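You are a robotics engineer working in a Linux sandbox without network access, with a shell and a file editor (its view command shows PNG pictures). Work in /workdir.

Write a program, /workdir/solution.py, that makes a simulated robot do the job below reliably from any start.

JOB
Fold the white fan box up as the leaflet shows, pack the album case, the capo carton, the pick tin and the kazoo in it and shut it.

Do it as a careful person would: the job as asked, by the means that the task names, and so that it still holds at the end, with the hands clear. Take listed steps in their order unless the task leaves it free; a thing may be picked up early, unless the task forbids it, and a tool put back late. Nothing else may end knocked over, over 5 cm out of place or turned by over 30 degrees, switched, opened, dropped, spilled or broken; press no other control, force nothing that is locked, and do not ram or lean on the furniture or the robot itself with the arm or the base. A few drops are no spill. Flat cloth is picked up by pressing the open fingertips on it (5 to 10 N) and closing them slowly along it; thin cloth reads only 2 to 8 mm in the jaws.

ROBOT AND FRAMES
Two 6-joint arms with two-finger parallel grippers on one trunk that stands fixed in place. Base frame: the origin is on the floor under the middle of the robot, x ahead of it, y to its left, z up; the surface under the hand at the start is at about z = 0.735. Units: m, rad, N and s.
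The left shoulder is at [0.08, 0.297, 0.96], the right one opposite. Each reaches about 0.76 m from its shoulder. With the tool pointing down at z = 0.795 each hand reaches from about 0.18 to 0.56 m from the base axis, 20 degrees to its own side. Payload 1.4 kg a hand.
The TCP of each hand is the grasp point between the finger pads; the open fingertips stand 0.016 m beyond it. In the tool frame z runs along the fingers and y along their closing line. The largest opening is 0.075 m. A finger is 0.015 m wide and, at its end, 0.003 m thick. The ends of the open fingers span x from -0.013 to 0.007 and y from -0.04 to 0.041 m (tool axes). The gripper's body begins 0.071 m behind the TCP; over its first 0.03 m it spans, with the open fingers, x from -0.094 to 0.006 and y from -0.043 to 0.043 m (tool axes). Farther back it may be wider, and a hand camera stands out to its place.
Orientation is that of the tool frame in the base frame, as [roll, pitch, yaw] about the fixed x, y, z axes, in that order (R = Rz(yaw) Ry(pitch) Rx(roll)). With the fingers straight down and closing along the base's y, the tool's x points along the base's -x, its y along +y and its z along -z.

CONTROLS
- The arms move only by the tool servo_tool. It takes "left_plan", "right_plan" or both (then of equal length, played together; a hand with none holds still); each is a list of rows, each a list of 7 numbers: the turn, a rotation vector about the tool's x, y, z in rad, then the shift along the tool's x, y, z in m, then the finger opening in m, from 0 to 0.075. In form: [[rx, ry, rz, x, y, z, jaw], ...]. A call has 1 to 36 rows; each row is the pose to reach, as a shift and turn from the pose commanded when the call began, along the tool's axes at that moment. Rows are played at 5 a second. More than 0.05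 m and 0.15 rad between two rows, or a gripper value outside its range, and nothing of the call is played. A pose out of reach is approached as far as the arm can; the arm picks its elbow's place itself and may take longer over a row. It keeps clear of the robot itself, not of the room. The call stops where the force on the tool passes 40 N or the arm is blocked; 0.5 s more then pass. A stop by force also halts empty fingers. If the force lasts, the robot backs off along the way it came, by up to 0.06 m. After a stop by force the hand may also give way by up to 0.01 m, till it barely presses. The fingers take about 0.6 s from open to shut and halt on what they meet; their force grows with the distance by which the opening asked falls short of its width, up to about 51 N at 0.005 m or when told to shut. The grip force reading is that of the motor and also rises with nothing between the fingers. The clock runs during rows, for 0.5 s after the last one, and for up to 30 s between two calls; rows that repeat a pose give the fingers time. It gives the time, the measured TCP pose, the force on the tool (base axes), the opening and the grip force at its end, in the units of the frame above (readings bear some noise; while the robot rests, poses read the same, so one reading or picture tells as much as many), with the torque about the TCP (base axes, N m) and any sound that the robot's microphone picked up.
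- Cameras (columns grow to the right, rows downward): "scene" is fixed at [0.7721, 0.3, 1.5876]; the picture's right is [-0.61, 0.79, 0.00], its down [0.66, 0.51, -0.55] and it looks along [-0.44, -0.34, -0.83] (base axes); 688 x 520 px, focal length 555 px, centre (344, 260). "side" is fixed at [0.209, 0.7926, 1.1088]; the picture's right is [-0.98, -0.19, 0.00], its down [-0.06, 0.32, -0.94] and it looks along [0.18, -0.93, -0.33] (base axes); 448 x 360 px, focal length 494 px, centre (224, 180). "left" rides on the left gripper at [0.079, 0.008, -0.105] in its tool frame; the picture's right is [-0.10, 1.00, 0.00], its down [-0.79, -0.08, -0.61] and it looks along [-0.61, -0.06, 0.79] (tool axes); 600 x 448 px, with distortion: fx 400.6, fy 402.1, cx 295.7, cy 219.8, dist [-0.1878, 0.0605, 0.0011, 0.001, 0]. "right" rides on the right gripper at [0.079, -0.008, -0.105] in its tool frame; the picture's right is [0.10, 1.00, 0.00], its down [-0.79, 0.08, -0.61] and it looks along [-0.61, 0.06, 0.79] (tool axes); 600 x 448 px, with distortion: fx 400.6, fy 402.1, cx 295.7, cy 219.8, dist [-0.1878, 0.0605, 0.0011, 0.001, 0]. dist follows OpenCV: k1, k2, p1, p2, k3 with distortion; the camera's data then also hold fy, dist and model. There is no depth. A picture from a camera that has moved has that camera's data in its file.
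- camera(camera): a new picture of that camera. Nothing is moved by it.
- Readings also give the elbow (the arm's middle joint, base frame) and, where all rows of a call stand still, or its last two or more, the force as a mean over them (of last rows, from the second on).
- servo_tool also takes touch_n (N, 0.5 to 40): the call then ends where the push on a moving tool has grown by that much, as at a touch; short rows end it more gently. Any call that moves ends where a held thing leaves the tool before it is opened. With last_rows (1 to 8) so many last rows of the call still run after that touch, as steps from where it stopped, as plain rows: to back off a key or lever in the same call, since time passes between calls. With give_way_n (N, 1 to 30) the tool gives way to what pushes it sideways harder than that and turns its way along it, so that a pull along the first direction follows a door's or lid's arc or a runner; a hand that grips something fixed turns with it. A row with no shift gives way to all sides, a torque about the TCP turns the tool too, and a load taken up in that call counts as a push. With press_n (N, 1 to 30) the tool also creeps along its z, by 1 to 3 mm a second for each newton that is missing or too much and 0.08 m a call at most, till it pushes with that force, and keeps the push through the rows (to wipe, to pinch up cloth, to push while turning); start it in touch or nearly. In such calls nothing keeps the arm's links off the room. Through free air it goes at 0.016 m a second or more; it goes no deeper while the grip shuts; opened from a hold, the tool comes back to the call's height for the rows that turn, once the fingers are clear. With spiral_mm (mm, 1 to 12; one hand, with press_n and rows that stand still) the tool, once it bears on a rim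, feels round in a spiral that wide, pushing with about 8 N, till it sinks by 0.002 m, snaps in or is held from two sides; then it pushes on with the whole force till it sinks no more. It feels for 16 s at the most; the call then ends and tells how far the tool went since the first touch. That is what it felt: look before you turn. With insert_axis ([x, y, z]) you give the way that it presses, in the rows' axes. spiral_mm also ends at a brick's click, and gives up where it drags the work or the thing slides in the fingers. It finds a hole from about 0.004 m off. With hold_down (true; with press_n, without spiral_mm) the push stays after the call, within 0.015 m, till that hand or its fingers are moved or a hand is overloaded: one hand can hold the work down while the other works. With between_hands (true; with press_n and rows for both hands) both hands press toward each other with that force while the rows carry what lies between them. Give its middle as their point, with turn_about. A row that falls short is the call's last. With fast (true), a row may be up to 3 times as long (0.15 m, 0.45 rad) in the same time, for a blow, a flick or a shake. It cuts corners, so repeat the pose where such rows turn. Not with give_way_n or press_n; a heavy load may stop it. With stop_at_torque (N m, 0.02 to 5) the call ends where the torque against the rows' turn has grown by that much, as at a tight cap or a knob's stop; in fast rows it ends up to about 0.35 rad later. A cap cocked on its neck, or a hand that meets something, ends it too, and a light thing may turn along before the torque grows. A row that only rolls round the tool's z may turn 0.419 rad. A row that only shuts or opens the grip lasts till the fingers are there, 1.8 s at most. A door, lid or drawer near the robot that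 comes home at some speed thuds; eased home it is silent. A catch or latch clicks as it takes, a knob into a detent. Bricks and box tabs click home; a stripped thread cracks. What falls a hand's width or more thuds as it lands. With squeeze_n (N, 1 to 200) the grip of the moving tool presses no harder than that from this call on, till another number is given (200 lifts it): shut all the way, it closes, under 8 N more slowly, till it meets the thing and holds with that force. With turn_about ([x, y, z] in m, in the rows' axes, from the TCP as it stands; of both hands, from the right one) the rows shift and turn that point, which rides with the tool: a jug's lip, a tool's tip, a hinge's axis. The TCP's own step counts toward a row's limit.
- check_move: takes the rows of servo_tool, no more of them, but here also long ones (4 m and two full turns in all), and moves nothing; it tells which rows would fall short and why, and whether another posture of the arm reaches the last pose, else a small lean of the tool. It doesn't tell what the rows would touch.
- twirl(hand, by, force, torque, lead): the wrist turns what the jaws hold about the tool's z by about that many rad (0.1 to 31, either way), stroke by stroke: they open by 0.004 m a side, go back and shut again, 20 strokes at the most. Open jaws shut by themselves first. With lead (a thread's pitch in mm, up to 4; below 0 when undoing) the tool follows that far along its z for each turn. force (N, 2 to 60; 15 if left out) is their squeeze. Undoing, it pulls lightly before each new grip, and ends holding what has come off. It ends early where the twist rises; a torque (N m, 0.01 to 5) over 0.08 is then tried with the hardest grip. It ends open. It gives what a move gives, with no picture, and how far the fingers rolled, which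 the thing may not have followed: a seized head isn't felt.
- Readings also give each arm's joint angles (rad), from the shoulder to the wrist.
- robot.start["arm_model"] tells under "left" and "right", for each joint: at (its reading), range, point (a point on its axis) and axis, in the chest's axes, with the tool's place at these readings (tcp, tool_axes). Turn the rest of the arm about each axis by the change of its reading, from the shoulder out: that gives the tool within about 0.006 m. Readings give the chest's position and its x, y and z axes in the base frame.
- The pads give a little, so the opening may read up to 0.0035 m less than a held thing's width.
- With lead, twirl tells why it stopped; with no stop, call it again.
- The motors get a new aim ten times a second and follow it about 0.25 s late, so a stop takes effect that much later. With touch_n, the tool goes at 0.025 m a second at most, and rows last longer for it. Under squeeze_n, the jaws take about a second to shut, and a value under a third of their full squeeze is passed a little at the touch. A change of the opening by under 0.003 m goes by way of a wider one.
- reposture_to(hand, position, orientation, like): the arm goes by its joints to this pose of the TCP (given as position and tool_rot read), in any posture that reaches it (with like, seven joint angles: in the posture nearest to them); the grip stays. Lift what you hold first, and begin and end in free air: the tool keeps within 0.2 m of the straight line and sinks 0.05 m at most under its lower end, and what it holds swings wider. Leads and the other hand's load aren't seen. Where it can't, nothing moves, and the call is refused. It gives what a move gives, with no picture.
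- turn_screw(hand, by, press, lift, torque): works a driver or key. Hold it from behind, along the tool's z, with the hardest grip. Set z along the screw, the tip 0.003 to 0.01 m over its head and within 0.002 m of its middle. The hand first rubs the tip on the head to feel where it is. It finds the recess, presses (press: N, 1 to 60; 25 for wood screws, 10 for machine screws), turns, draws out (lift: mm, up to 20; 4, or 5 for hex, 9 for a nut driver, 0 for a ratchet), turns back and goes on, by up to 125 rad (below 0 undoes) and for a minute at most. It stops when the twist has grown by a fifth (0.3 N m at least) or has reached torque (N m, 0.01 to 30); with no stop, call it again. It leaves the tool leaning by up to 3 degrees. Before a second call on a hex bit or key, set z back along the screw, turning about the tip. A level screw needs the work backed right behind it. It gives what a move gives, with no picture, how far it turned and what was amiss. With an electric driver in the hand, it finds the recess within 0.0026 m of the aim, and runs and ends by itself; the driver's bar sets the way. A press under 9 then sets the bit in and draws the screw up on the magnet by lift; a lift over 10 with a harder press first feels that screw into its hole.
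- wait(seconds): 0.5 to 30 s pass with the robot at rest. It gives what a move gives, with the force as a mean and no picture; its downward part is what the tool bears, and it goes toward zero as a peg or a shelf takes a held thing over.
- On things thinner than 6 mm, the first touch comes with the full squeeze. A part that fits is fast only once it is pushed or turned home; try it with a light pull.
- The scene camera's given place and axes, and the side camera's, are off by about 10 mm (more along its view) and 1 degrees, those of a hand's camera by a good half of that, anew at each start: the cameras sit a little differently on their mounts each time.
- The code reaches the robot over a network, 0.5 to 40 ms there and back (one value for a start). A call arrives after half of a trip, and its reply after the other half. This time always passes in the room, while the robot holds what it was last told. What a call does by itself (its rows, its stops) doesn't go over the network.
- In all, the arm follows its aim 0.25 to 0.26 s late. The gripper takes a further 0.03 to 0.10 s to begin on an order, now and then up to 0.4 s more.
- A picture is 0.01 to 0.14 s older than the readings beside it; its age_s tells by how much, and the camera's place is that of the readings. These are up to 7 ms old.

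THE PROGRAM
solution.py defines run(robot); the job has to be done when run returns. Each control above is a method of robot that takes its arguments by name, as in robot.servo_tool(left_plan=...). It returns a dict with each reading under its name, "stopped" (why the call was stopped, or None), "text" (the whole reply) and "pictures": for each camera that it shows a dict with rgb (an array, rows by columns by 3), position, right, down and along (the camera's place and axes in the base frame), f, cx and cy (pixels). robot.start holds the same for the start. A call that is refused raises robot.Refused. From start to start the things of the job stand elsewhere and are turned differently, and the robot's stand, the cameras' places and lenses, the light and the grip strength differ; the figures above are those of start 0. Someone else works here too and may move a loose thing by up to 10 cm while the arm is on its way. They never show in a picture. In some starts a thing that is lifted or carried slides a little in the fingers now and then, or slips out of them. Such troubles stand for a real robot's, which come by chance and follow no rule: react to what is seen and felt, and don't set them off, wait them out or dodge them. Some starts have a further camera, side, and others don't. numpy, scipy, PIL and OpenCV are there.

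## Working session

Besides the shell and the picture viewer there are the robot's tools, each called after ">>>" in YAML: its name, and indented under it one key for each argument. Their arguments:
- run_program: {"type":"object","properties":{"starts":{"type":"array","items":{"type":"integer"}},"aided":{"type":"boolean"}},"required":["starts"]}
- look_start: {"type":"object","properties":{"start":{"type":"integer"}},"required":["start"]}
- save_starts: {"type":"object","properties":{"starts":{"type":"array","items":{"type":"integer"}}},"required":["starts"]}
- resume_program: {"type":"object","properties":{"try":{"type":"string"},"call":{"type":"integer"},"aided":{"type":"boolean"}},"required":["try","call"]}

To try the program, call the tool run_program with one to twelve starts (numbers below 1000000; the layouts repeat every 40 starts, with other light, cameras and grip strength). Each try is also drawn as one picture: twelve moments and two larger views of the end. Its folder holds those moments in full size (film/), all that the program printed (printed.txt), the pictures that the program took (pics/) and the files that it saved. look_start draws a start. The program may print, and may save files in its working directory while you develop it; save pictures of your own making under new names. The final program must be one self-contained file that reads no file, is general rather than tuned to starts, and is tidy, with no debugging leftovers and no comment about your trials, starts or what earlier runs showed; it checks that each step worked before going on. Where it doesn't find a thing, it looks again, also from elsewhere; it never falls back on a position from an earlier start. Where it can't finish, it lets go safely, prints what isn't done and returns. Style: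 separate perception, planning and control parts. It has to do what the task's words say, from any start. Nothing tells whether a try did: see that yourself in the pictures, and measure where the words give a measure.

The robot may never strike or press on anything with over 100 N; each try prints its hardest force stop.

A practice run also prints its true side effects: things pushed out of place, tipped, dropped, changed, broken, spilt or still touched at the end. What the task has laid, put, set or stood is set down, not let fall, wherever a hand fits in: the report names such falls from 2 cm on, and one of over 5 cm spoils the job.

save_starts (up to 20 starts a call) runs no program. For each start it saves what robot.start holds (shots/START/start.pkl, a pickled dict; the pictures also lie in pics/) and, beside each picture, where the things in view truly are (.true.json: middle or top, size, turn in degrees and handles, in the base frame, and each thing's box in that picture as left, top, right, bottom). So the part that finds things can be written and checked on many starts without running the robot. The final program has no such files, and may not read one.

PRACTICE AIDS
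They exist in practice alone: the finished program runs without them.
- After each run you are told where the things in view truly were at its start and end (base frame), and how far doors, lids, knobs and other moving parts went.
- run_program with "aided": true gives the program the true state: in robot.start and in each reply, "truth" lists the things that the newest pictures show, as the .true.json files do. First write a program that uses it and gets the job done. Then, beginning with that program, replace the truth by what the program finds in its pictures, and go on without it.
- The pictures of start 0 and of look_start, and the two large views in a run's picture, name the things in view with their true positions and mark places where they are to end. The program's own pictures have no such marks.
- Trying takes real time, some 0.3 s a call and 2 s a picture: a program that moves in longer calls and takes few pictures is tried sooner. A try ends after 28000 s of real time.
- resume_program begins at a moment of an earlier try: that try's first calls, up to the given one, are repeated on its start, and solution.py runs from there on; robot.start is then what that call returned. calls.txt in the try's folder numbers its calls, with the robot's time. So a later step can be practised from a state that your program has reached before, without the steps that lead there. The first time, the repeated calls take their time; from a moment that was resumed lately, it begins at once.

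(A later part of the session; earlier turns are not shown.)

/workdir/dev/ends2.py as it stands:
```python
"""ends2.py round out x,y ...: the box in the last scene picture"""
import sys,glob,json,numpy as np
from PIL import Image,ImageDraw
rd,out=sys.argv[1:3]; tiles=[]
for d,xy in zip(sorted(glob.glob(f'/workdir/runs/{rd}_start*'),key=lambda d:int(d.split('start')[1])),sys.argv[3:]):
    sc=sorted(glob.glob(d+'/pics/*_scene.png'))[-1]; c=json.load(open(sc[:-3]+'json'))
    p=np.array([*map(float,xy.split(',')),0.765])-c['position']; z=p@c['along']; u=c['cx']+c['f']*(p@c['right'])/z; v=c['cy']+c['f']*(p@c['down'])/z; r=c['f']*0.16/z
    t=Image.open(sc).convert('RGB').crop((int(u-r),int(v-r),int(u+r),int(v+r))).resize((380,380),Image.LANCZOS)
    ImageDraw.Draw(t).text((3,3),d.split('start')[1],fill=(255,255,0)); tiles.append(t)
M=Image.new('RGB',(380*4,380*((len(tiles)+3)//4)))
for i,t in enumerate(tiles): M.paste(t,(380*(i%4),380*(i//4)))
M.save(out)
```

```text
truly, at the start (base frame, m): white fan box middle [0.404, -0.273, 0.736], turned 180.0 degrees; album case middle [0.406, 0.07, 0.754], turned -91.0 degrees; white fan box inside top [0.404, -0.274, 0.738], turned 180.0 degrees; capo carton middle [0.482, 0.07, 0.755], turned -88.0 degrees; pick tin middle [0.328, 0.07, 0.753], turned -95.0 degrees; kazoo middle [0.552, 0.07, 0.756], turned -94.0 degrees; white fan box right front ear middle [0.286, -0.165, 0.736], turned to -0.0 degrees (shut 90.0, open 0.0); white fan box front wall middle [0.404, -0.164, 0.736], turned to -0.0 degrees (shut 90.0, open 0.0); white fan box right side middle [0.285, -0.272, 0.736], turned to 0.0 degrees (shut 90.0, open 0.0); white fan box wall top middle [0.404, -0.135, 0.736], turned to -0.0 degrees (shut 90.0, open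 0.0); white fan box inner wall middle [0.405, -0.105, 0.736], turned to -0.0 degrees (shut 90.0, open 0.0); white fan box right back ear middle [0.285, -0.38, 0.736], turned to 0.0 degrees (shut 90.0, open 0.0); white fan box left front ear middle [0.522, -0.166, 0.736], turned to -0.0 degrees (shut 90.0, open 0.0); white fan box back wall middle [0.403, -0.381, 0.736], turned to -0.0 degrees (shut 90.0, open 0.0); white fan box left side middle [0.522, -0.273, 0.736], turned to 0.0 degrees (shut 90.0, open 0.0); goods board middle [0.44, 0.07, 0.739], turned -90.0 degrees
truly, at the end (base frame, m): white fan box middle [0.359, -0.121, 0.736], turned -180.0 degrees; album case middle [0.317, -0.157, 0.748], turned -90.0 degrees; white fan box inside top [0.359, -0.123, 0.738], turned -180.0 degrees; capo carton middle [0.333, -0.087, 0.749], turned 0.0 degrees; pick tin middle [0.373, -0.156, 0.747], turned -90.0 degrees; kazoo middle [0.416, -0.127, 0.75], turned -91.0 degrees; white fan box right back ear middle [0.297, -0.199, 0.763], turned to 89.8 degrees (shut 90.0, open 0.0); white fan box back wall middle [0.359, -0.202, 0.763], turned to 90.2 degrees (shut 90.0, open 0.0); white fan box left back ear middle [0.422, -0.199, 0.763], turned to 89.8 degrees (shut 90.0, open 0.0); white fan box lid middle [0.359, -0.126, 0.786], turned to 92.2 degrees (shut 90.0, open 0.0); white fan box right lid wing middle [0.272, -0.123, 0.766], turned to 90.5 degrees (shut 90.0, open 0.0); white fan box right side middle [0.267, -0.121, 0.763], turned to 89.5 degrees (shut 90.0, open 0.0); white fan box left lid wing middle [0.447, -0.123, 0.766], turned to 88.1 degrees (shut 90.0, open 0.0); white fan box left side middle [0.451, -0.121, 0.763], turned to 89.5 degrees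 (shut 90.0, open 0.0); white fan box wall top middle [0.359, -0.042, 0.79], turned to 80.5 degrees (shut 90.0, open 0.0); white fan box right front ear middle [0.297, -0.043, 0.763], turned to 89.6 degrees (shut 90.0, open 0.0)
truly, parts that move: white fan box right front ear turns from 90 (shut) to 0 (open) degrees: -0 at the start, -0.2 to 141.5 on the way, 89.6 at the end; white fan box front wall turns from 90 (shut) to 0 (open) degrees: -0 at the start, -1 to 91 on the way, 89.5 at the end; white fan box right side turns from 90 (shut) to 0 (open) degrees: 0 at the start, 0 to 128.1 on the way, 89.5 at the end; white fan box wall top turns from 90 (shut) to 0 (open) degrees: -0 at the start, -0.1 to 99.1 on the way, 80.5 at the end; white fan box inner wall turns from 90 (shut) to 0 (open) degrees: -0 at the start, -0 to 109.2 on the way, 98.6 at the end; white fan box right back ear turns from 90 (shut) to 0 (open) degrees: 0 at the start, -0.5 to 146.7 on the way, 89.8 at the end; white fan box left front ear turns from 90 (shut) to 0 (open) degrees: -0 at the start, -0.1 to 143.8 on the way, 89.6 at the end; white fan box back wall turns from 90 (shut) to 0 (open) degrees: -0 at the start, -0.3 to 90.5 on the way, 90.2 at the end
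The box is folded, packed and shut.

start 148: the program ran to its end; ended at 1175 s after 470 calls; force stops 0; side effects: none; picture: runs/113_start148/film.png
truly, at the start (base frame, m): white fan box middle [0.494, -0.272, 0.736], turned 157.0 degrees; album case middle [0.455, 0.081, 0.754], turned -86.0 degrees; white fan box inside top [0.493, -0.273, 0.738], turned 157.0 degrees; capo carton middle [0.53, 0.087, 0.755], turned -83.0 degrees; pick tin middle [0.377, 0.074, 0.753], turned -90.0 degrees; kazoo middle [0.6, 0.093, 0.756], turned -89.0 degrees; white fan box right side middle [0.385, -0.225, 0.736], turned to 0.0 degrees (shut 90.0, open 0.0); white fan box right front ear middle [0.428, -0.126, 0.736], turned to -0.0 degrees (shut 90.0, open 0.0); white fan box right back ear middle [0.343, -0.324, 0.736], turned to 0.0 degrees (shut 90.0, open 0.0); white fan box front wall middle [0.537, -0.172, 0.736], turned to -0.0 degrees (shut 90.0, open 0.0); white fan box wall top middle [0.549, -0.145, 0.736], turned to -0.0 degrees (shut 90.0, open 0.0); white fan box back wall middle [0.451, -0.371, 0.736], turned to -0.0 degrees (shut 90.0, open 0.0); white fan box inner wall middle [0.56, -0.118, 0.736], turned to -0.0 degrees (shut 90.0, open 0.0); white fan box right lid wing middle [0.31, -0.426, 0.736], turned to 0.0 degrees (shut 90.0, open 0.0); white fan box left side middle [0.602, -0.319, 0.736], turned to 0.0 degrees (shut 90.0, open 0.0); white fan box lid middle [0.41, -0.466, 0.736], turned to 0.0 degrees (shut 90.0, open 0.0)
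truly, at the end (base frame, m): white fan box middle [0.382, -0.113, 0.736], turned -168.0 degrees; album case middle [0.347, -0.158, 0.748], turned -79.0 degrees; white fan box inside top [0.382, -0.115, 0.738], turned -168.0 degrees; capo carton middle [0.355, -0.087, 0.749], turned 12.0 degrees; pick tin middle [0.403, -0.147, 0.747], turned -76.0 degrees; kazoo middle [0.44, -0.114, 0.75], turned -80.0 degrees; white fan box right back ear middle [0.338, -0.203, 0.763], turned to 89.5 degrees (shut 90.0, open 0.0); white fan box back wall middle [0.4, -0.194, 0.763], turned to 87.6 degrees (shut 90.0, open 0.0); white fan box right lid wing middle [0.297, -0.136, 0.769], turned to 88.5 degrees (shut 90.0, open 0.0); white fan box right side middle [0.293, -0.133, 0.763], turned to 89.5 degrees (shut 90.0, open 0.0); white fan box lid middle [0.384, -0.12, 0.79], turned to 92.2 degrees (shut 90.0, open 0.0); white fan box left back ear middle [0.46, -0.176, 0.763], turned to 89.5 degrees (shut 90.0, open 0.0); white fan box left lid wing middle [0.467, -0.098, 0.769], turned to 91.3 degrees (shut 90.0, open 0.0); white fan box right front ear middle [0.304, -0.05, 0.763], turned to 89.6 degrees (shut 90.0, open 0.0); white fan box wall top middle [0.365, -0.036, 0.79], turned to 81.2 degrees (shut 90.0, open 0.0); white fan box left side middle [0.472, -0.093, 0.763], turned to 89.5 degrees (shut 90.0, open 0.0)
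truly, parts that move: white fan box right side turns from 90 (shut) to 0 (open) degrees: 0 at the start, 0 to 128.2 on the way, 89.5 at the end; white fan box right front ear turns from 90 (shut) to 0 (open) degrees: -0 at the start, -0 to 146.6 on the way, 89.6 at the end; white fan box right back ear turns from 90 (shut) to 0 (open) degrees: 0 at the start, -1.2 to 147.3 on the way, 89.5 at the end; white fan box front wall turns from 90 (shut) to 0 (open) degrees: -0 at the start, -0.4 to 90.5 on the way, 89.5 at the end; white fan box wall top turns from 90 (shut) to 0 (open) degrees: -0 at the start, -0.2 to 100.3 on the way, 81.2 at the end; white fan box back wall turns from 90 (shut) to 0 (open) degrees: -0 at the start, -0.7 to 90.5 on the way, 87.6 at the end; white fan box inner wall turns from 90 (shut) to 0 (open) degrees: -0 at the start, -0 to 101.7 on the way, 97.9 at the end; white fan box right lid wing turns from 90 (shut) to 0 (open) degrees: 0 at the start, 0 to 151.7 on the way, 88.5 at the end
The box is folded, packed and shut.

start 149: the program ran to its end; ended at 1128 s after 446 calls; force stops 1, the hardest at 40 N; side effects: none; picture: runs/113_start149/film.png
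truly, at the start (base frame, m): white fan box middle [0.489, -0.236, 0.736], turned -158.0 degrees; album case middle [0.409, 0.238, 0.754], turned -85.0 degrees; white fan box inside top [0.489, -0.237, 0.738], turned -158.0 degrees; capo carton middle [0.485, 0.246, 0.755], turned -82.0 degrees; pick tin middle [0.332, 0.23, 0.753], turned -89.0 degrees; kazoo middle [0.555, 0.254, 0.756], turned -88.0 degrees; goods board middle [0.443, 0.242, 0.739], turned -84.0 degrees; white fan box right front ear middle [0.338, -0.182, 0.736], turned to -0.0 degrees (shut 90.0, open 0.0); white fan box inner wall middle [0.424, -0.081, 0.736], turned to 0.0 degrees (shut 90.0, open 0.0); white fan box wall top middle [0.436, -0.108, 0.736], turned to 0.0 degrees (shut 90.0, open 0.0); white fan box front wall middle [0.447, -0.136, 0.736], turned to -0.0 degrees (shut 90.0, open 0.0); white fan box right side middle [0.379, -0.281, 0.736], turned to -0.0 degrees (shut 90.0, open 0.0); white fan box left front ear middle [0.556, -0.091, 0.736], turned to -0.0 degrees (shut 90.0, open 0.0); white fan box left side middle [0.598, -0.191, 0.736], turned to -0.0 degrees (shut 90.0, open 0.0); white fan box right back ear middle [0.421, -0.38, 0.736], turned to 0.0 degrees (shut 90.0, open 0.0); white fan box back wall middle [0.53, -0.336, 0.736], turned to -0.0 degrees (shut 90.0, open 0.0)
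truly, at the end (base frame, m): white fan box middle [0.44, -0.113, 0.736], turned 179.0 degrees; album case middle [0.397, -0.149, 0.748], turned -92.0 degrees; white fan box inside top [0.44, -0.114, 0.738], turned 179.0 degrees; capo carton middle [0.415, -0.08, 0.749], turned 0.0 degrees; pick tin middle [0.455, -0.153, 0.747], turned -88.0 degrees; kazoo middle [0.501, -0.127, 0.75], turned -91.0 degrees; white fan box right back ear middle [0.377, -0.19, 0.763], turned to 89.5 degrees (shut 90.0, open 0.0); goods board middle [0.443, 0.242, 0.739], turned -84.0 degrees; white fan box back wall middle [0.439, -0.195, 0.763], turned to 87.6 degrees (shut 90.0, open 0.0); white fan box right lid wing middle [0.353, -0.115, 0.769], turned to 90.8 degrees (shut 90.0, open 0.0); white fan box right side middle [0.348, -0.112, 0.763], turned to 89.5 degrees (shut 90.0, open 0.0); white fan box lid middle [0.44, -0.12, 0.79], turned to 92.2 degrees (shut 90.0, open 0.0); white fan box left back ear middle [0.502, -0.192, 0.763], turned to 89.5 degrees (shut 90.0, open 0.0); white fan box left lid wing middle [0.526, -0.117, 0.769], turned to 92.2 degrees (shut 90.0, open 0.0); white fan box right front ear middle [0.378, -0.034, 0.763], turned to 89.6 degrees (shut 90.0, open 0.0); white fan box wall top middle [0.441, -0.034, 0.79], turned to 80.8 degrees (shut 90.0, open 0.0)
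truly, parts that move: white fan box right front ear turns from 90 (shut) to 0 (open) degrees: -0 at the start, -0.3 to 138.3 on the way, 89.6 at the end; white fan box inner wall turns from 90 (shut) to 0 (open) degrees: 0 at the start, -0.1 to 109 on the way, 98.3 at the end; white fan box wall top turns from 90 (shut) to 0 (open) degrees: 0 at the start, -0.1 to 107.5 on the way, 80.8 at the end; white fan box front wall turns from 90 (shut) to 0 (open) degrees: -0 at the start, -1.7 to 90.5 on the way, 89.5 at the end; white fan box right side turns from 90 (shut) to 0 (open) degrees: -0 at the start, -0 to 129.5 on the way, 89.5 at the end; white fan box left front ear turns from 90 (shut) to 0 (open) degrees: -0 at the start, -0.1 to 138.6 on the way, 89.6 at the end; white fan box left side turns from 90 (shut) to 0 (open) degrees: -0 at the start, -0 to 130.7 on the way, 89.5 at the end; white fan box right back ear turns from 90 (shut) to 0 (open) degrees: 0 at the start, -0.3 to 150.8 on the way, 89.5 at the end
The box is folded, packed and shut.

start 150: the program ran to its end; ended at 1146 s after 456 calls; force stops 1, the hardest at 40 N; side effects: none; picture: runs/113_start150/film.png
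truly, at the start (base frame, m): white fan box middle [0.28, -0.201, 0.736], turned -171.0 degrees; album case middle [0.306, 0.17, 0.754], turned -91.0 degrees; white fan box inside top [0.281, -0.202, 0.738], turned -171.0 degrees; capo carton middle [0.382, 0.17, 0.755], turned -88.0 degrees; pick tin middle [0.228, 0.17, 0.753], turned -95.0 degrees; kazoo middle [0.452, 0.17, 0.756], turned -94.0 degrees; white fan box front wall middle [0.264, -0.094, 0.736], turned to -0.0 degrees (shut 90.0, open 0.0); white fan box left front ear middle [0.381, -0.077, 0.736], turned to -0.0 degrees (shut 90.0, open 0.0); white fan box wall top middle [0.26, -0.064, 0.736], turned to -0.0 degrees (shut 90.0, open 0.0); white fan box inner wall middle [0.255, -0.035, 0.736], turned to 0.0 degrees (shut 90.0, open 0.0); white fan box left side middle [0.397, -0.183, 0.736], turned to 0.0 degrees (shut 90.0, open 0.0); goods board middle [0.34, 0.17, 0.739], turned -90.0 degrees; white fan box right front ear middle [0.148, -0.112, 0.736], turned to -0.0 degrees (shut 90.0, open 0.0); white fan box right side middle [0.164, -0.218, 0.736], turned to 0.0 degrees (shut 90.0, open 0.0); white fan box back wall middle [0.297, -0.308, 0.736], turned to -0.0 degrees (shut 90.0, open 0.0); white fan box left back ear middle [0.413, -0.289, 0.736], turned to 0.0 degrees (shut 90.0, open 0.0)
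truly, at the end (base frame, m): white fan box middle [0.4, -0.085, 0.736], turned 177.0 degrees; album case middle [0.353, -0.119, 0.748], turned -92.0 degrees; white fan box inside top [0.4, -0.087, 0.738], turned 177.0 degrees; capo carton middle [0.376, -0.049, 0.749], turned -3.0 degrees; pick tin middle [0.413, -0.132, 0.747], turned 88.0 degrees; kazoo middle [0.457, -0.102, 0.75], turned -93.0 degrees; white fan box right back ear middle [0.333, -0.16, 0.763], turned to 89.5 degrees (shut 90.0, open 0.0); goods board middle [0.34, 0.17, 0.739], turned -90.0 degrees; white fan box back wall middle [0.395, -0.168, 0.763], turned to 87.7 degrees (shut 90.0, open 0.0); white fan box left back ear middle [0.457, -0.167, 0.763], turned to 89.5 degrees (shut 90.0, open 0.0); white fan box right lid wing middle [0.313, -0.084, 0.768], turned to 91.7 degrees (shut 90.0, open 0.0); white fan box lid middle [0.399, -0.092, 0.789], turned to 92.9 degrees (shut 90.0, open 0.0); white fan box right side middle [0.308, -0.08, 0.763], turned to 89.5 degrees (shut 90.0, open 0.0); white fan box left lid wing middle [0.485, -0.094, 0.768], turned to 92.2 degrees (shut 90.0, open 0.0); white fan box left side middle [0.491, -0.091, 0.763], turned to 89.5 degrees (shut 90.0, open 0.0)
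truly, parts that move: white fan box front wall turns from 90 (shut) to 0 (open) degrees: -0 at the start, -0.4 to 90.5 on the way, 89.5 at the end; white fan box left front ear turns from 90 (shut) to 0 (open) degrees: -0 at the start, -0 to 132.4 on the way, 89.6 at the end; white fan box wall top turns from 90 (shut) to 0 (open) degrees: -0 at the start, -0.1 to 107.9 on the way, 81.4 at the end; white fan box inner wall turns from 90 (shut) to 0 (open) degrees: 0 at the start, -0.1 to 108.9 on the way, 97.8 at the end; white fan box left side turns from 90 (shut) to 0 (open) degrees: 0 at the start, 0 to 133.4 on the way, 89.5 at the end; white fan box right front ear turns from 90 (shut) to 0 (open) degrees: -0 at the start, -0.3 to 141.6 on the way, 89.6 at the end; white fan box right side turns from 90 (shut) to 0 (open) degrees: 0 at the start, 0 to 129.6 on the way, 89.5 at the end; white fan box back wall turns from 90 (shut) to 0 (open) degrees: -0 at the start, -0.2 to 90.5 on the way, 87.7 at the end
The box is folded, packed and shut.

start 151: the program ran to its end; ended at 1037 s after 426 calls; force stops 2, the hardest at 40 N; side effects: none; picture: runs/113_start151/film.png
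truly, at the start (base frame, m): white fan box middle [0.349, -0.185, 0.736], turned 157.0 degrees; album case middle [0.356, 0.17, 0.754], turned -91.0 degrees; white fan box inside top [0.349, -0.186, 0.738], turned 157.0 degrees; capo carton middle [0.432, 0.17, 0.755], turned -88.0 degrees; pick tin middle [0.278, 0.17, 0.753], turned -95.0 degrees; kazoo middle [0.502, 0.17, 0.756], turned -94.0 degrees; white fan box right side middle [0.24, -0.139, 0.736], turned to 0.0 degrees (shut 90.0, open 0.0); white fan box front wall middle [0.391, -0.085, 0.736], turned to -0.0 degrees (shut 90.0, open 0.0); white fan box right front ear middle [0.282, -0.04, 0.736], turned to -0.0 degrees (shut 90.0, open 0.0); white fan box wall top middle [0.403, -0.057, 0.736], turned to -0.0 degrees (shut 90.0, open 0.0); white fan box inner wall middle [0.414, -0.03, 0.736], turned to 0.0 degrees (shut 90.0, open 0.0); white fan box back wall middle [0.307, -0.284, 0.736], turned to -0.0 degrees (shut 90.0, open 0.0); white fan box right back ear middle [0.199, -0.238, 0.736], turned to 0.0 degrees (shut 90.0, open 0.0); white fan box left side middle [0.458, -0.231, 0.736], turned to -0.0 degrees (shut 90.0, open 0.0); white fan box left front ear middle [0.5, -0.131, 0.736], turned to -0.0 degrees (shut 90.0, open 0.0); white fan box left back ear middle [0.416, -0.33, 0.736], turned to 0.0 degrees (shut 90.0, open 0.0)
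truly, at the end (base frame, m): white fan box middle [0.404, -0.155, 0.736], turned 176.0 degrees; album case middle [0.358, -0.188, 0.748], turned -95.0 degrees; white fan box inside top [0.404, -0.157, 0.738], turned 176.0 degrees; capo carton middle [0.388, -0.121, 0.749], turned -4.0 degrees; pick tin middle [0.417, -0.198, 0.747], turned -92.0 degrees; kazoo middle [0.464, -0.178, 0.75], turned -94.0 degrees; white fan box right back ear middle [0.336, -0.229, 0.763], turned to 89.5 degrees (shut 90.0, open 0.0); white fan box back wall middle [0.398, -0.238, 0.763], turned to 87.6 degrees (shut 90.0, open 0.0); white fan box left back ear middle [0.461, -0.238, 0.763], turned to 89.5 degrees (shut 90.0, open 0.0); white fan box lid middle [0.404, -0.162, 0.79], turned to 92.3 degrees (shut 90.0, open 0.0); white fan box right lid wing middle [0.317, -0.152, 0.769], turned to 90.3 degrees (shut 90.0, open 0.0); white fan box right side middle [0.313, -0.148, 0.763], turned to 89.5 degrees (shut 90.0, open 0.0); goods board middle [0.39, 0.17, 0.739], turned -90.0 degrees; white fan box left lid wing middle [0.49, -0.165, 0.769], turned to 90.6 degrees (shut 90.0, open 0.0); white fan box left side middle [0.496, -0.162, 0.763], turned to 89.5 degrees (shut 90.0, open 0.0); white fan box wall top middle [0.41, -0.077, 0.79], turned to 82.0 degrees (shut 90.0, open 0.0)
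truly, parts that move: white fan box right side turns from 90 (shut) to 0 (open) degrees: 0 at the start, 0 to 128.6 on the way, 89.5 at the end; white fan box front wall turns from 90 (shut) to 0 (open) degrees: -0 at the start, -0.7 to 90.5 on the way, 89.5 at the end; white fan box right front ear turns from 90 (shut) to 0 (open) degrees: -0 at the start, -0 to 136.7 on the way, 89.6 at the end; white fan box wall top turns from 90 (shut) to 0 (open) degrees: -0 at the start, -0.2 to 107.9 on the way, 82 at the end; white fan box inner wall turns from 90 (shut) to 0 (open) degrees: 0 at the start, 0 to 98.6 on the way, 97.2 at the end; white fan box back wall turns from 90 (shut) to 0 (open) degrees: -0 at the start, -0.1 to 90.5 on the way, 87.6 at the end; white fan box right back ear turns from 90 (shut) to 0 (open) degrees: 0 at the start, -0.3 to 148.4 on the way, 89.5 at the end; white fan box left side turns from 90 (shut) to 0 (open) degrees: -0 at the start, -0 to 131.5 on the way, 89.5 at the end
The box is folded, packed and shut.

start 152: the program ran to its end; ended at 1462 s after 650 calls; force stops 0; side effects: none; picture: runs/113_start152/film.png
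truly, at the start (base frame, m): white fan box middle [0.333, -0.164, 0.736], turned -162.0 degrees; album case middle [0.359, 0.155, 0.754], turned -97.0 degrees; white fan box inside top [0.333, -0.165, 0.738], turned -162.0 degrees; capo carton middle [0.435, 0.147, 0.755], turned -94.0 degrees; pick tin middle [0.282, 0.162, 0.753], turned -100.0 degrees; kazoo middle [0.504, 0.14, 0.756], turned -100.0 degrees; goods board middle [0.393, 0.151, 0.739], turned -96.0 degrees; white fan box front wall middle [0.299, -0.061, 0.736], turned to -0.0 degrees (shut 90.0, open 0.0); white fan box wall top middle [0.29, -0.032, 0.736], turned to -0.0 degrees (shut 90.0, open 0.0); white fan box inner wall middle [0.281, -0.004, 0.736], turned to 0.0 degrees (shut 90.0, open 0.0); white fan box left front ear middle [0.412, -0.025, 0.736], turned to -0.0 degrees (shut 90.0, open 0.0); white fan box left side middle [0.445, -0.127, 0.736], turned to 0.0 degrees (shut 90.0, open 0.0); white fan box right front ear middle [0.187, -0.098, 0.736], turned to -0.0 degrees (shut 90.0, open 0.0); white fan box right side middle [0.22, -0.2, 0.736], turned to 0.0 degrees (shut 90.0, open 0.0); white fan box back wall middle [0.366, -0.267, 0.736], turned to -0.0 degrees (shut 90.0, open 0.0); white fan box left back ear middle [0.478, -0.23, 0.736], turned to 0.0 degrees (shut 90.0, open 0.0)
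truly, at the end (base frame, m): white fan box middle [0.402, -0.13, 0.736], turned 177.0 degrees; album case middle [0.355, -0.165, 0.748], turned -93.0 degrees; white fan box inside top [0.402, -0.132, 0.738], turned 177.0 degrees; capo carton middle [0.384, -0.096, 0.749], turned -3.0 degrees; pick tin middle [0.413, -0.17, 0.747], turned -93.0 degrees; kazoo middle [0.504, 0.14, 0.756], turned -100.0 degrees; white fan box lid flap middle [0.39, -0.374, 0.879], turned to 66.6 degrees (shut 90.0, open 0.0); white fan box right lid wing middle [0.306, -0.303, 0.831], turned to 89.9 degrees (shut 90.0, open 0.0); white fan box lid middle [0.393, -0.316, 0.813], turned to -0.6 degrees (shut 90.0, open 0.0); white fan box left lid wing middle [0.481, -0.311, 0.831], turned to 88.6 degrees (shut 90.0, open 0.0); white fan box right back ear middle [0.335, -0.208, 0.764], turned to 84.8 degrees (shut 90.0, open 0.0); white fan box back wall middle [0.397, -0.233, 0.752], turned to 36.3 degrees (shut 90.0, open 0.0); white fan box left back ear middle [0.461, -0.213, 0.764], turned to 86.0 degrees (shut 90.0, open 0.0); white fan box right side middle [0.31, -0.126, 0.763], turned to 88.8 degrees (shut 90.0, open 0.0); goods board middle [0.393, 0.151, 0.739], turned -96.0 degrees; white fan box left side middle [0.494, -0.135, 0.763], turned to 88.8 degrees (shut 90.0, open 0.0)
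truly, parts that move: white fan box front wall turns from 90 (shut) to 0 (open) degrees: -0 at the start, -0.6 to 90.5 on the way, 89.5 at the end; white fan box wall top turns from 90 (shut) to 0 (open) degrees: -0 at the start, -0.2 to 106.5 on the way, 81.5 at the end; white fan box inner wall turns from 90 (shut) to 0 (open) degrees: 0 at the start, 0 to 108 on the way, 97.7 at the end; white fan box left front ear turns from 90 (shut) to 0 (open) degrees: -0 at the start, -0.2 to 137.8 on the way, 89.6 at the end; white fan box left side turns from 90 (shut) to 0 (open) degrees: 0 at the start, 0 to 132.8 on the way, 88.8 at the end; white fan box right front ear turns from 90 (shut) to 0 (open) degrees: -0 at the start, -0.3 to 141.9 on the way, 89.6 at the end; white fan box right side turns from 90 (shut) to 0 (open) degrees: 0 at the start, 0 to 128.8 on the way, 88.8 at the end; white fan box back wall turns from 90 (shut) to 0 (open) degrees: -0 at the start, -0.2 to 88.9 on the way, 36.3 at the end
Stopped, as the step with the kazoo didn't succeed. Not done: kazoo, contents, lid.

start 153: the program ran to its end; ended at 1102 s after 464 calls; force stops 0; side effects: none; picture: runs/113_start153/film.png
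truly, at the start (base frame, m): white fan box middle [0.477, -0.199, 0.736], turned 148.0 degrees; album case middle [0.406, 0.22, 0.754], turned -91.0 degrees; white fan box inside top [0.476, -0.201, 0.738], turned 148.0 degrees; capo carton middle [0.482, 0.22, 0.755], turned -88.0 degrees; pick tin middle [0.328, 0.22, 0.753], turned -94.0 degrees; kazoo middle [0.552, 0.22, 0.756], turned -94.0 degrees; white fan box right side middle [0.376, -0.137, 0.736], turned to 0.0 degrees (shut 90.0, open 0.0); white fan box right back ear middle [0.32, -0.229, 0.736], turned to 0.0 degrees (shut 90.0, open 0.0); white fan box right front ear middle [0.433, -0.046, 0.736], turned to -0.0 degrees (shut 90.0, open 0.0); white fan box back wall middle [0.42, -0.291, 0.736], turned to -0.0 degrees (shut 90.0, open 0.0); white fan box front wall middle [0.534, -0.107, 0.736], turned to -0.0 degrees (shut 90.0, open 0.0); white fan box right lid wing middle [0.273, -0.325, 0.736], turned to 0.0 degrees (shut 90.0, open 0.0); white fan box wall top middle [0.55, -0.082, 0.736], turned to -0.0 degrees (shut 90.0, open 0.0); white fan box inner wall middle [0.565, -0.057, 0.736], turned to -0.0 degrees (shut 90.0, open 0.0); white fan box lid middle [0.366, -0.379, 0.736], turned to 0.0 degrees (shut 90.0, open 0.0); white fan box left side middle [0.577, -0.262, 0.736], turned to 0.0 degrees (shut 90.0, open 0.0)
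truly, at the end (base frame, m): white fan box middle [0.369, 0.002, 0.736], turned 173.0 degrees; white fan box inside top [0.369, 0.0, 0.738], turned 173.0 degrees; capo carton middle [0.346, 0.037, 0.749], turned -5.0 degrees; pick tin middle [0.372, -0.038, 0.747], turned -91.0 degrees; kazoo middle [0.424, -0.014, 0.75], turned -99.0 degrees; goods board middle [0.44, 0.22, 0.739], turned -90.0 degrees; white fan box back wall middle [0.359, -0.08, 0.763], turned to 87.6 degrees (shut 90.0, open 0.0); white fan box right back ear middle [0.298, -0.069, 0.763], turned to 89.5 degrees (shut 90.0, open 0.0); white fan box right front ear middle [0.316, 0.087, 0.763], turned to 89.6 degrees (shut 90.0, open 0.0); white fan box wall top middle [0.378, 0.08, 0.79], turned to 82.0 degrees (shut 90.0, open 0.0); white fan box left back ear middle [0.422, -0.084, 0.763], turned to 89.5 degrees (shut 90.0, open 0.0); white fan box front wall middle [0.379, 0.083, 0.763], turned to 89.5 degrees (shut 90.0, open 0.0); white fan box inner wall middle [0.378, 0.076, 0.764], turned to 97.1 degrees (shut 90.0, open 0.0); white fan box lid flap middle [0.377, 0.071, 0.767], turned to 87.1 degrees (shut 90.0, open 0.0); white fan box lid middle [0.368, -0.005, 0.789], turned to 92.7 degrees (shut 90.0, open 0.0); white fan box left front ear middle [0.44, 0.072, 0.763], turned to 89.6 degrees (shut 90.0, open 0.0)
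truly, parts that move: white fan box right side turns from 90 (shut) to 0 (open) degrees: 0 at the start, 0 to 129.3 on the way, 89.7 at the end; white fan box right back ear turns from 90 (shut) to 0 (open) degrees: 0 at the start, -1.1 to 147.3 on the way, 89.5 at the end; white fan box right front ear turns from 90 (shut) to 0 (open) degrees: -0 at the start, -0 to 136.2 on the way, 89.6 at the end; white fan box back wall turns from 90 (shut) to 0 (open) degrees: -0 at the start, -1 to 90.5 on the way, 87.6 at the end; white fan box front wall turns from 90 (shut) to 0 (open) degrees: -0 at the start, -0.8 to 90.5 on the way, 89.5 at the end; white fan box right lid wing turns from 90 (shut) to 0 (open) degrees: 0 at the start, 0 to 157.2 on the way, 92.3 at the end; white fan box wall top turns from 90 (shut) to 0 (open) degrees: -0 at the start, -0.2 to 106.4 on the way, 82 at the end; white fan box inner wall turns from 90 (shut) to 0 (open) degrees: -0 at the start, -0 to 108.8 on the way, 97.1 at the end
The box is folded, packed and shut.

start 154: the program ran to its end; ended at 1087 s after 452 calls; force stops 1, the hardest at 40 N; side effects: none; picture: runs/113_start154/film.png
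truly, at the start (base frame, m): white fan box middle [0.543, -0.138, 0.736], turned 151.0 degrees; album case middle [0.456, 0.22, 0.754], turned -91.0 degrees; white fan box inside top [0.542, -0.139, 0.738], turned 151.0 degrees; capo carton middle [0.532, 0.22, 0.755], turned -88.0 degrees; pick tin middle [0.378, 0.22, 0.753], turned -95.0 degrees; kazoo middle [0.602, 0.22, 0.756], turned -94.0 degrees; goods board middle [0.49, 0.22, 0.739], turned -90.0 degrees; white fan box right back ear middle [0.388, -0.175, 0.736], turned to 0.0 degrees (shut 90.0, open 0.0); white fan box right side middle [0.44, -0.081, 0.736], turned to 0.0 degrees (shut 90.0, open 0.0); white fan box right lid wing middle [0.346, -0.274, 0.736], turned to 0.0 degrees (shut 90.0, open 0.0); white fan box right front ear middle [0.492, 0.013, 0.736], turned to -0.0 degrees (shut 90.0, open 0.0); white fan box back wall middle [0.491, -0.233, 0.736], turned to -0.0 degrees (shut 90.0, open 0.0); white fan box lid middle [0.441, -0.323, 0.736], turned to 0.0 degrees (shut 90.0, open 0.0); white fan box inner wall middle [0.624, 0.009, 0.736], turned to -0.0 degrees (shut 90.0, open 0.0); white fan box front wall middle [0.595, -0.043, 0.736], turned to -0.0 degrees (shut 90.0, open 0.0); white fan box wall top middle [0.61, -0.017, 0.736], turned to -0.0 degrees (shut 90.0, open 0.0)
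truly, at the end (base frame, m): white fan box middle [0.378, -0.019, 0.736], turned 172.0 degrees; album case middle [0.328, -0.047, 0.748], turned -101.0 degrees; white fan box inside top [0.378, -0.02, 0.738], turned 172.0 degrees; capo carton middle [0.363, 0.014, 0.749], turned -8.0 degrees; pick tin middle [0.387, -0.058, 0.747], turned -98.0 degrees; kazoo middle [0.435, -0.032, 0.75], turned -100.0 degrees; goods board middle [0.49, 0.22, 0.739], turned -90.0 degrees; white fan box right back ear middle [0.305, -0.087, 0.763], turned to 89.5 degrees (shut 90.0, open 0.0); white fan box back wall middle [0.366, -0.1, 0.763], turned to 87.7 degrees (shut 90.0, open 0.0); white fan box right front ear middle [0.328, 0.068, 0.763], turned to 89.6 degrees (shut 90.0, open 0.0); white fan box wall top middle [0.389, 0.059, 0.789], turned to 90.6 degrees (shut 90.0, open 0.0); white fan box left back ear middle [0.428, -0.105, 0.763], turned to 89.5 degrees (shut 90.0, open 0.0); white fan box front wall middle [0.39, 0.062, 0.763], turned to 89.5 degrees (shut 90.0, open 0.0); white fan box inner wall middle [0.389, 0.055, 0.763], turned to 88.6 degrees (shut 90.0, open 0.0); white fan box lid flap middle [0.388, 0.051, 0.765], turned to 86.5 degrees (shut 90.0, open 0.0); white fan box lid middle [0.377, -0.026, 0.788], turned to 93.2 degrees (shut 90.0, open 0.0)
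truly, parts that move: white fan box right back ear turns from 90 (shut) to 0 (open) degrees: 0 at the start, -0.9 to 144.1 on the way, 89.5 at the end; white fan box right side turns from 90 (shut) to 0 (open) degrees: 0 at the start, 0 to 129.7 on the way, 89.7 at the end; white fan box right lid wing turns from 90 (shut) to 0 (open) degrees: 0 at the start, 0 to 155.1 on the way, 91.2 at the end; white fan box right front ear turns from 90 (shut) to 0 (open) degrees: -0 at the start, -1.1 to 141.2 on the way, 89.6 at the end; white fan box back wall turns from 90 (shut) to 0 (open) degrees: -0 at the start, -0.7 to 90.5 on the way, 87.7 at the end; white fan box lid turns from 90 (shut) to 0 (open) degrees: 0 at the start, -1.3 to 94.6 on the way, 93.2 at the end; white fan box inner wall turns from 90 (shut) to 0 (open) degrees: -0 at the start, -0 to 99.7 on the way, 88.6 at the end; white fan box front wall turns from 90 (shut) to 0 (open) degrees: -0 at the start, -0.4 to 90.5 on the way, 89.5 at the end
The box is folded, packed and shut.

start 155: the program ran to its end; ended at 1180 s after 496 calls; force stops 2, the hardest at 40 N; side effects: none; picture: runs/113_start155/film.png
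truly, at the start (base frame, m): white fan box middle [0.555, -0.207, 0.736], turned 151.0 degrees; album case middle [0.509, 0.191, 0.754], turned -85.0 degrees; white fan box inside top [0.554, -0.208, 0.738], turned 151.0 degrees; capo carton middle [0.584, 0.199, 0.755], turned -82.0 degrees; pick tin middle [0.431, 0.181, 0.753], turned -88.0 degrees; kazoo middle [0.653, 0.208, 0.756], turned -87.0 degrees; white fan box right back ear middle [0.4, -0.245, 0.736], turned to 0.0 degrees (shut 90.0, open 0.0); white fan box right side middle [0.451, -0.15, 0.736], turned to 0.0 degrees (shut 90.0, open 0.0); white fan box right front ear middle [0.503, -0.056, 0.736], turned to -0.0 degrees (shut 90.0, open 0.0); white fan box right lid wing middle [0.358, -0.344, 0.736], turned to 0.0 degrees (shut 90.0, open 0.0); white fan box back wall middle [0.503, -0.302, 0.736], turned to -0.0 degrees (shut 90.0, open 0.0); white fan box lid middle [0.454, -0.392, 0.736], turned to 0.0 degrees (shut 90.0, open 0.0); white fan box front wall middle [0.607, -0.112, 0.736], turned to -0.0 degrees (shut 90.0, open 0.0); white fan box wall top middle [0.621, -0.086, 0.736], turned to -0.0 degrees (shut 90.0, open 0.0); white fan box inner wall middle [0.635, -0.06, 0.736], turned to -0.0 degrees (shut 90.0, open 0.0); white fan box left back ear middle [0.607, -0.358, 0.736], turned to 0.0 degrees (shut 90.0, open 0.0)
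truly, at the end (base frame, m): white fan box middle [0.396, -0.165, 0.736], turned -170.0 degrees; album case middle [0.358, -0.204, 0.748], turned -83.0 degrees; white fan box inside top [0.397, -0.167, 0.738], turned -170.0 degrees; capo carton middle [0.373, -0.135, 0.749], turned 10.0 degrees; pick tin middle [0.418, -0.208, 0.747], turned -78.0 degrees; kazoo middle [0.455, -0.174, 0.75], turned -82.0 degrees; white fan box right back ear middle [0.349, -0.253, 0.763], turned to 89.5 degrees (shut 90.0, open 0.0); white fan box right lid wing middle [0.311, -0.184, 0.769], turned to 89.9 degrees (shut 90.0, open 0.0); white fan box back wall middle [0.411, -0.247, 0.763], turned to 87.6 degrees (shut 90.0, open 0.0); white fan box right side middle [0.306, -0.181, 0.763], turned to 89.5 degrees (shut 90.0, open 0.0); white fan box lid middle [0.397, -0.172, 0.79], turned to 92.3 degrees (shut 90.0, open 0.0); white fan box left back ear middle [0.471, -0.231, 0.763], turned to 89.5 degrees (shut 90.0, open 0.0); white fan box right front ear middle [0.321, -0.099, 0.763], turned to 89.6 degrees (shut 90.0, open 0.0); white fan box wall top middle [0.382, -0.088, 0.79], turned to 79.6 degrees (shut 90.0, open 0.0); white fan box lid flap middle [0.384, -0.096, 0.768], turned to 87.4 degrees (shut 90.0, open 0.0); white fan box left lid wing middle [0.482, -0.154, 0.769], turned to 91.5 degrees (shut 90.0, open 0.0)
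truly, parts that move: white fan box right back ear turns from 90 (shut) to 0 (open) degrees: 0 at the start, -1.1 to 138.6 on the way, 89.5 at the end; white fan box right side turns from 90 (shut) to 0 (open) degrees: 0 at the start, 0 to 129.8 on the way, 89.5 at the end; white fan box right front ear turns from 90 (shut) to 0 (open) degrees: -0 at the start, -0.4 to 142.1 on the way, 89.6 at the end; white fan box right lid wing turns from 90 (shut) to 0 (open) degrees: 0 at the start, -0.3 to 152.6 on the way, 89.9 at the end; white fan box back wall turns from 90 (shut) to 0 (open) degrees: -0 at the start, -3.4 to 90.5 on the way, 87.6 at the end; white fan box lid turns from 90 (shut) to 0 (open) degrees: 0 at the start, -1.6 to 92.3 on the way, 92.3 at the end; white fan box front wall turns from 90 (shut) to 0 (open) degrees: -0 at the start, -0.2 to 90.5 on the way, 89.6 at the end; white fan box wall top turns from 90 (shut) to 0 (open) degrees: -0 at the start, -0.1 to 107.2 on the way, 79.6 at the end
The box is folded, packed and shut.
```

```bash
cd /workdir; cmp solution.py dev/good_111.py && echo same; python dev/ends2.py 113 /tmp/ends113b.png .481,-.03 .406,-.071 .397,-.153 .359,-.121 .382,-.113 .44,-.113 .4,-.085 .404,-.155 .402,-.13 .369,.002 .378,-.019 .396,-.165; ls runs | grep ^113; cat runs/113_start152/printed.txt; tail -60 runs/113_start152/calls.txt; ls runs/113_start152/pics | tail -30
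```

```text
same
113_start144
113_start145
113_start146
113_start147
113_start148
113_start149
113_start150
113_start151
113_start152
113_start153
113_start154
113_start155
Stopped, as the step with the kazoo didn't succeed. Not done: kazoo, contents, lid.
591 1353.9 s servo_tool
592 1353.9 s camera
593 1356.2 s servo_tool
594 1356.2 s camera
595 1357.5 s servo_tool
596 1362.0 s servo_tool
597 1362.0 s camera
598 1367.1 s servo_tool
599 1367.1 s camera
600 1369.5 s servo_tool
601 1369.5 s camera
602 1370.7 s servo_tool
603 1375.3 s servo_tool
604 1375.3 s camera
605 1380.5 s servo_tool
606 1380.5 s camera
607 1382.8 s servo_tool
608 1382.8 s camera
609 1384.0 s servo_tool
610 1387.8 s servo_tool
611 1387.8 s camera
612 1387.8 s camera
613 1387.8 s camera
614 1392.8 s servo_tool
615 1392.8 s camera
616 1397.8 s servo_tool
617 1397.9 s camera
618 1400.2 s servo_tool
619 1400.2 s camera
620 1401.5 s servo_tool
621 1406.0 s servo_tool
622 1406.0 s camera
623 1411.2 s servo_tool
624 1411.2 s camera
625 1413.5 s servo_tool
626 1413.5 s camera
627 1414.7 s servo_tool
628 1419.3 s servo_tool
629 1419.3 s camera
630 1424.3 s servo_tool
631 1424.3 s camera
632 1426.5 s servo_tool
633 1426.5 s camera
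634 1427.8 s servo_tool
635 1432.3 s servo_tool
636 1432.3 s camera
637 1437.3 s servo_tool
638 1437.3 s camera
639 1439.6 s servo_tool
640 1439.6 s camera
641 1440.8 s servo_tool
642 1445.3 s servo_tool
643 1445.3 s camera
644 1450.6 s servo_tool
645 1450.6 s camera
646 1453.0 s servo_tool
647 1453.0 s camera
648 1454.2 s servo_tool
649 1458.4 s servo_tool
650 1462.1 s servo_tool
659_left.json
659_left.png
661_left.json
661_left.png
663_left.json
663_left.png
666_left.json
666_left.png
668_left.json
668_left.png
670_left.json
670_left.png
673_left.json
673_left.png
675_left.json
675_left.png
677_left.json
677_left.png
680_left.json
680_left.png
682_left.json
682_left.png
684_left.json
684_left.png
687_left.json
687_left.png
689_left.json
689_left.png
691_left.json
691_left.png
```

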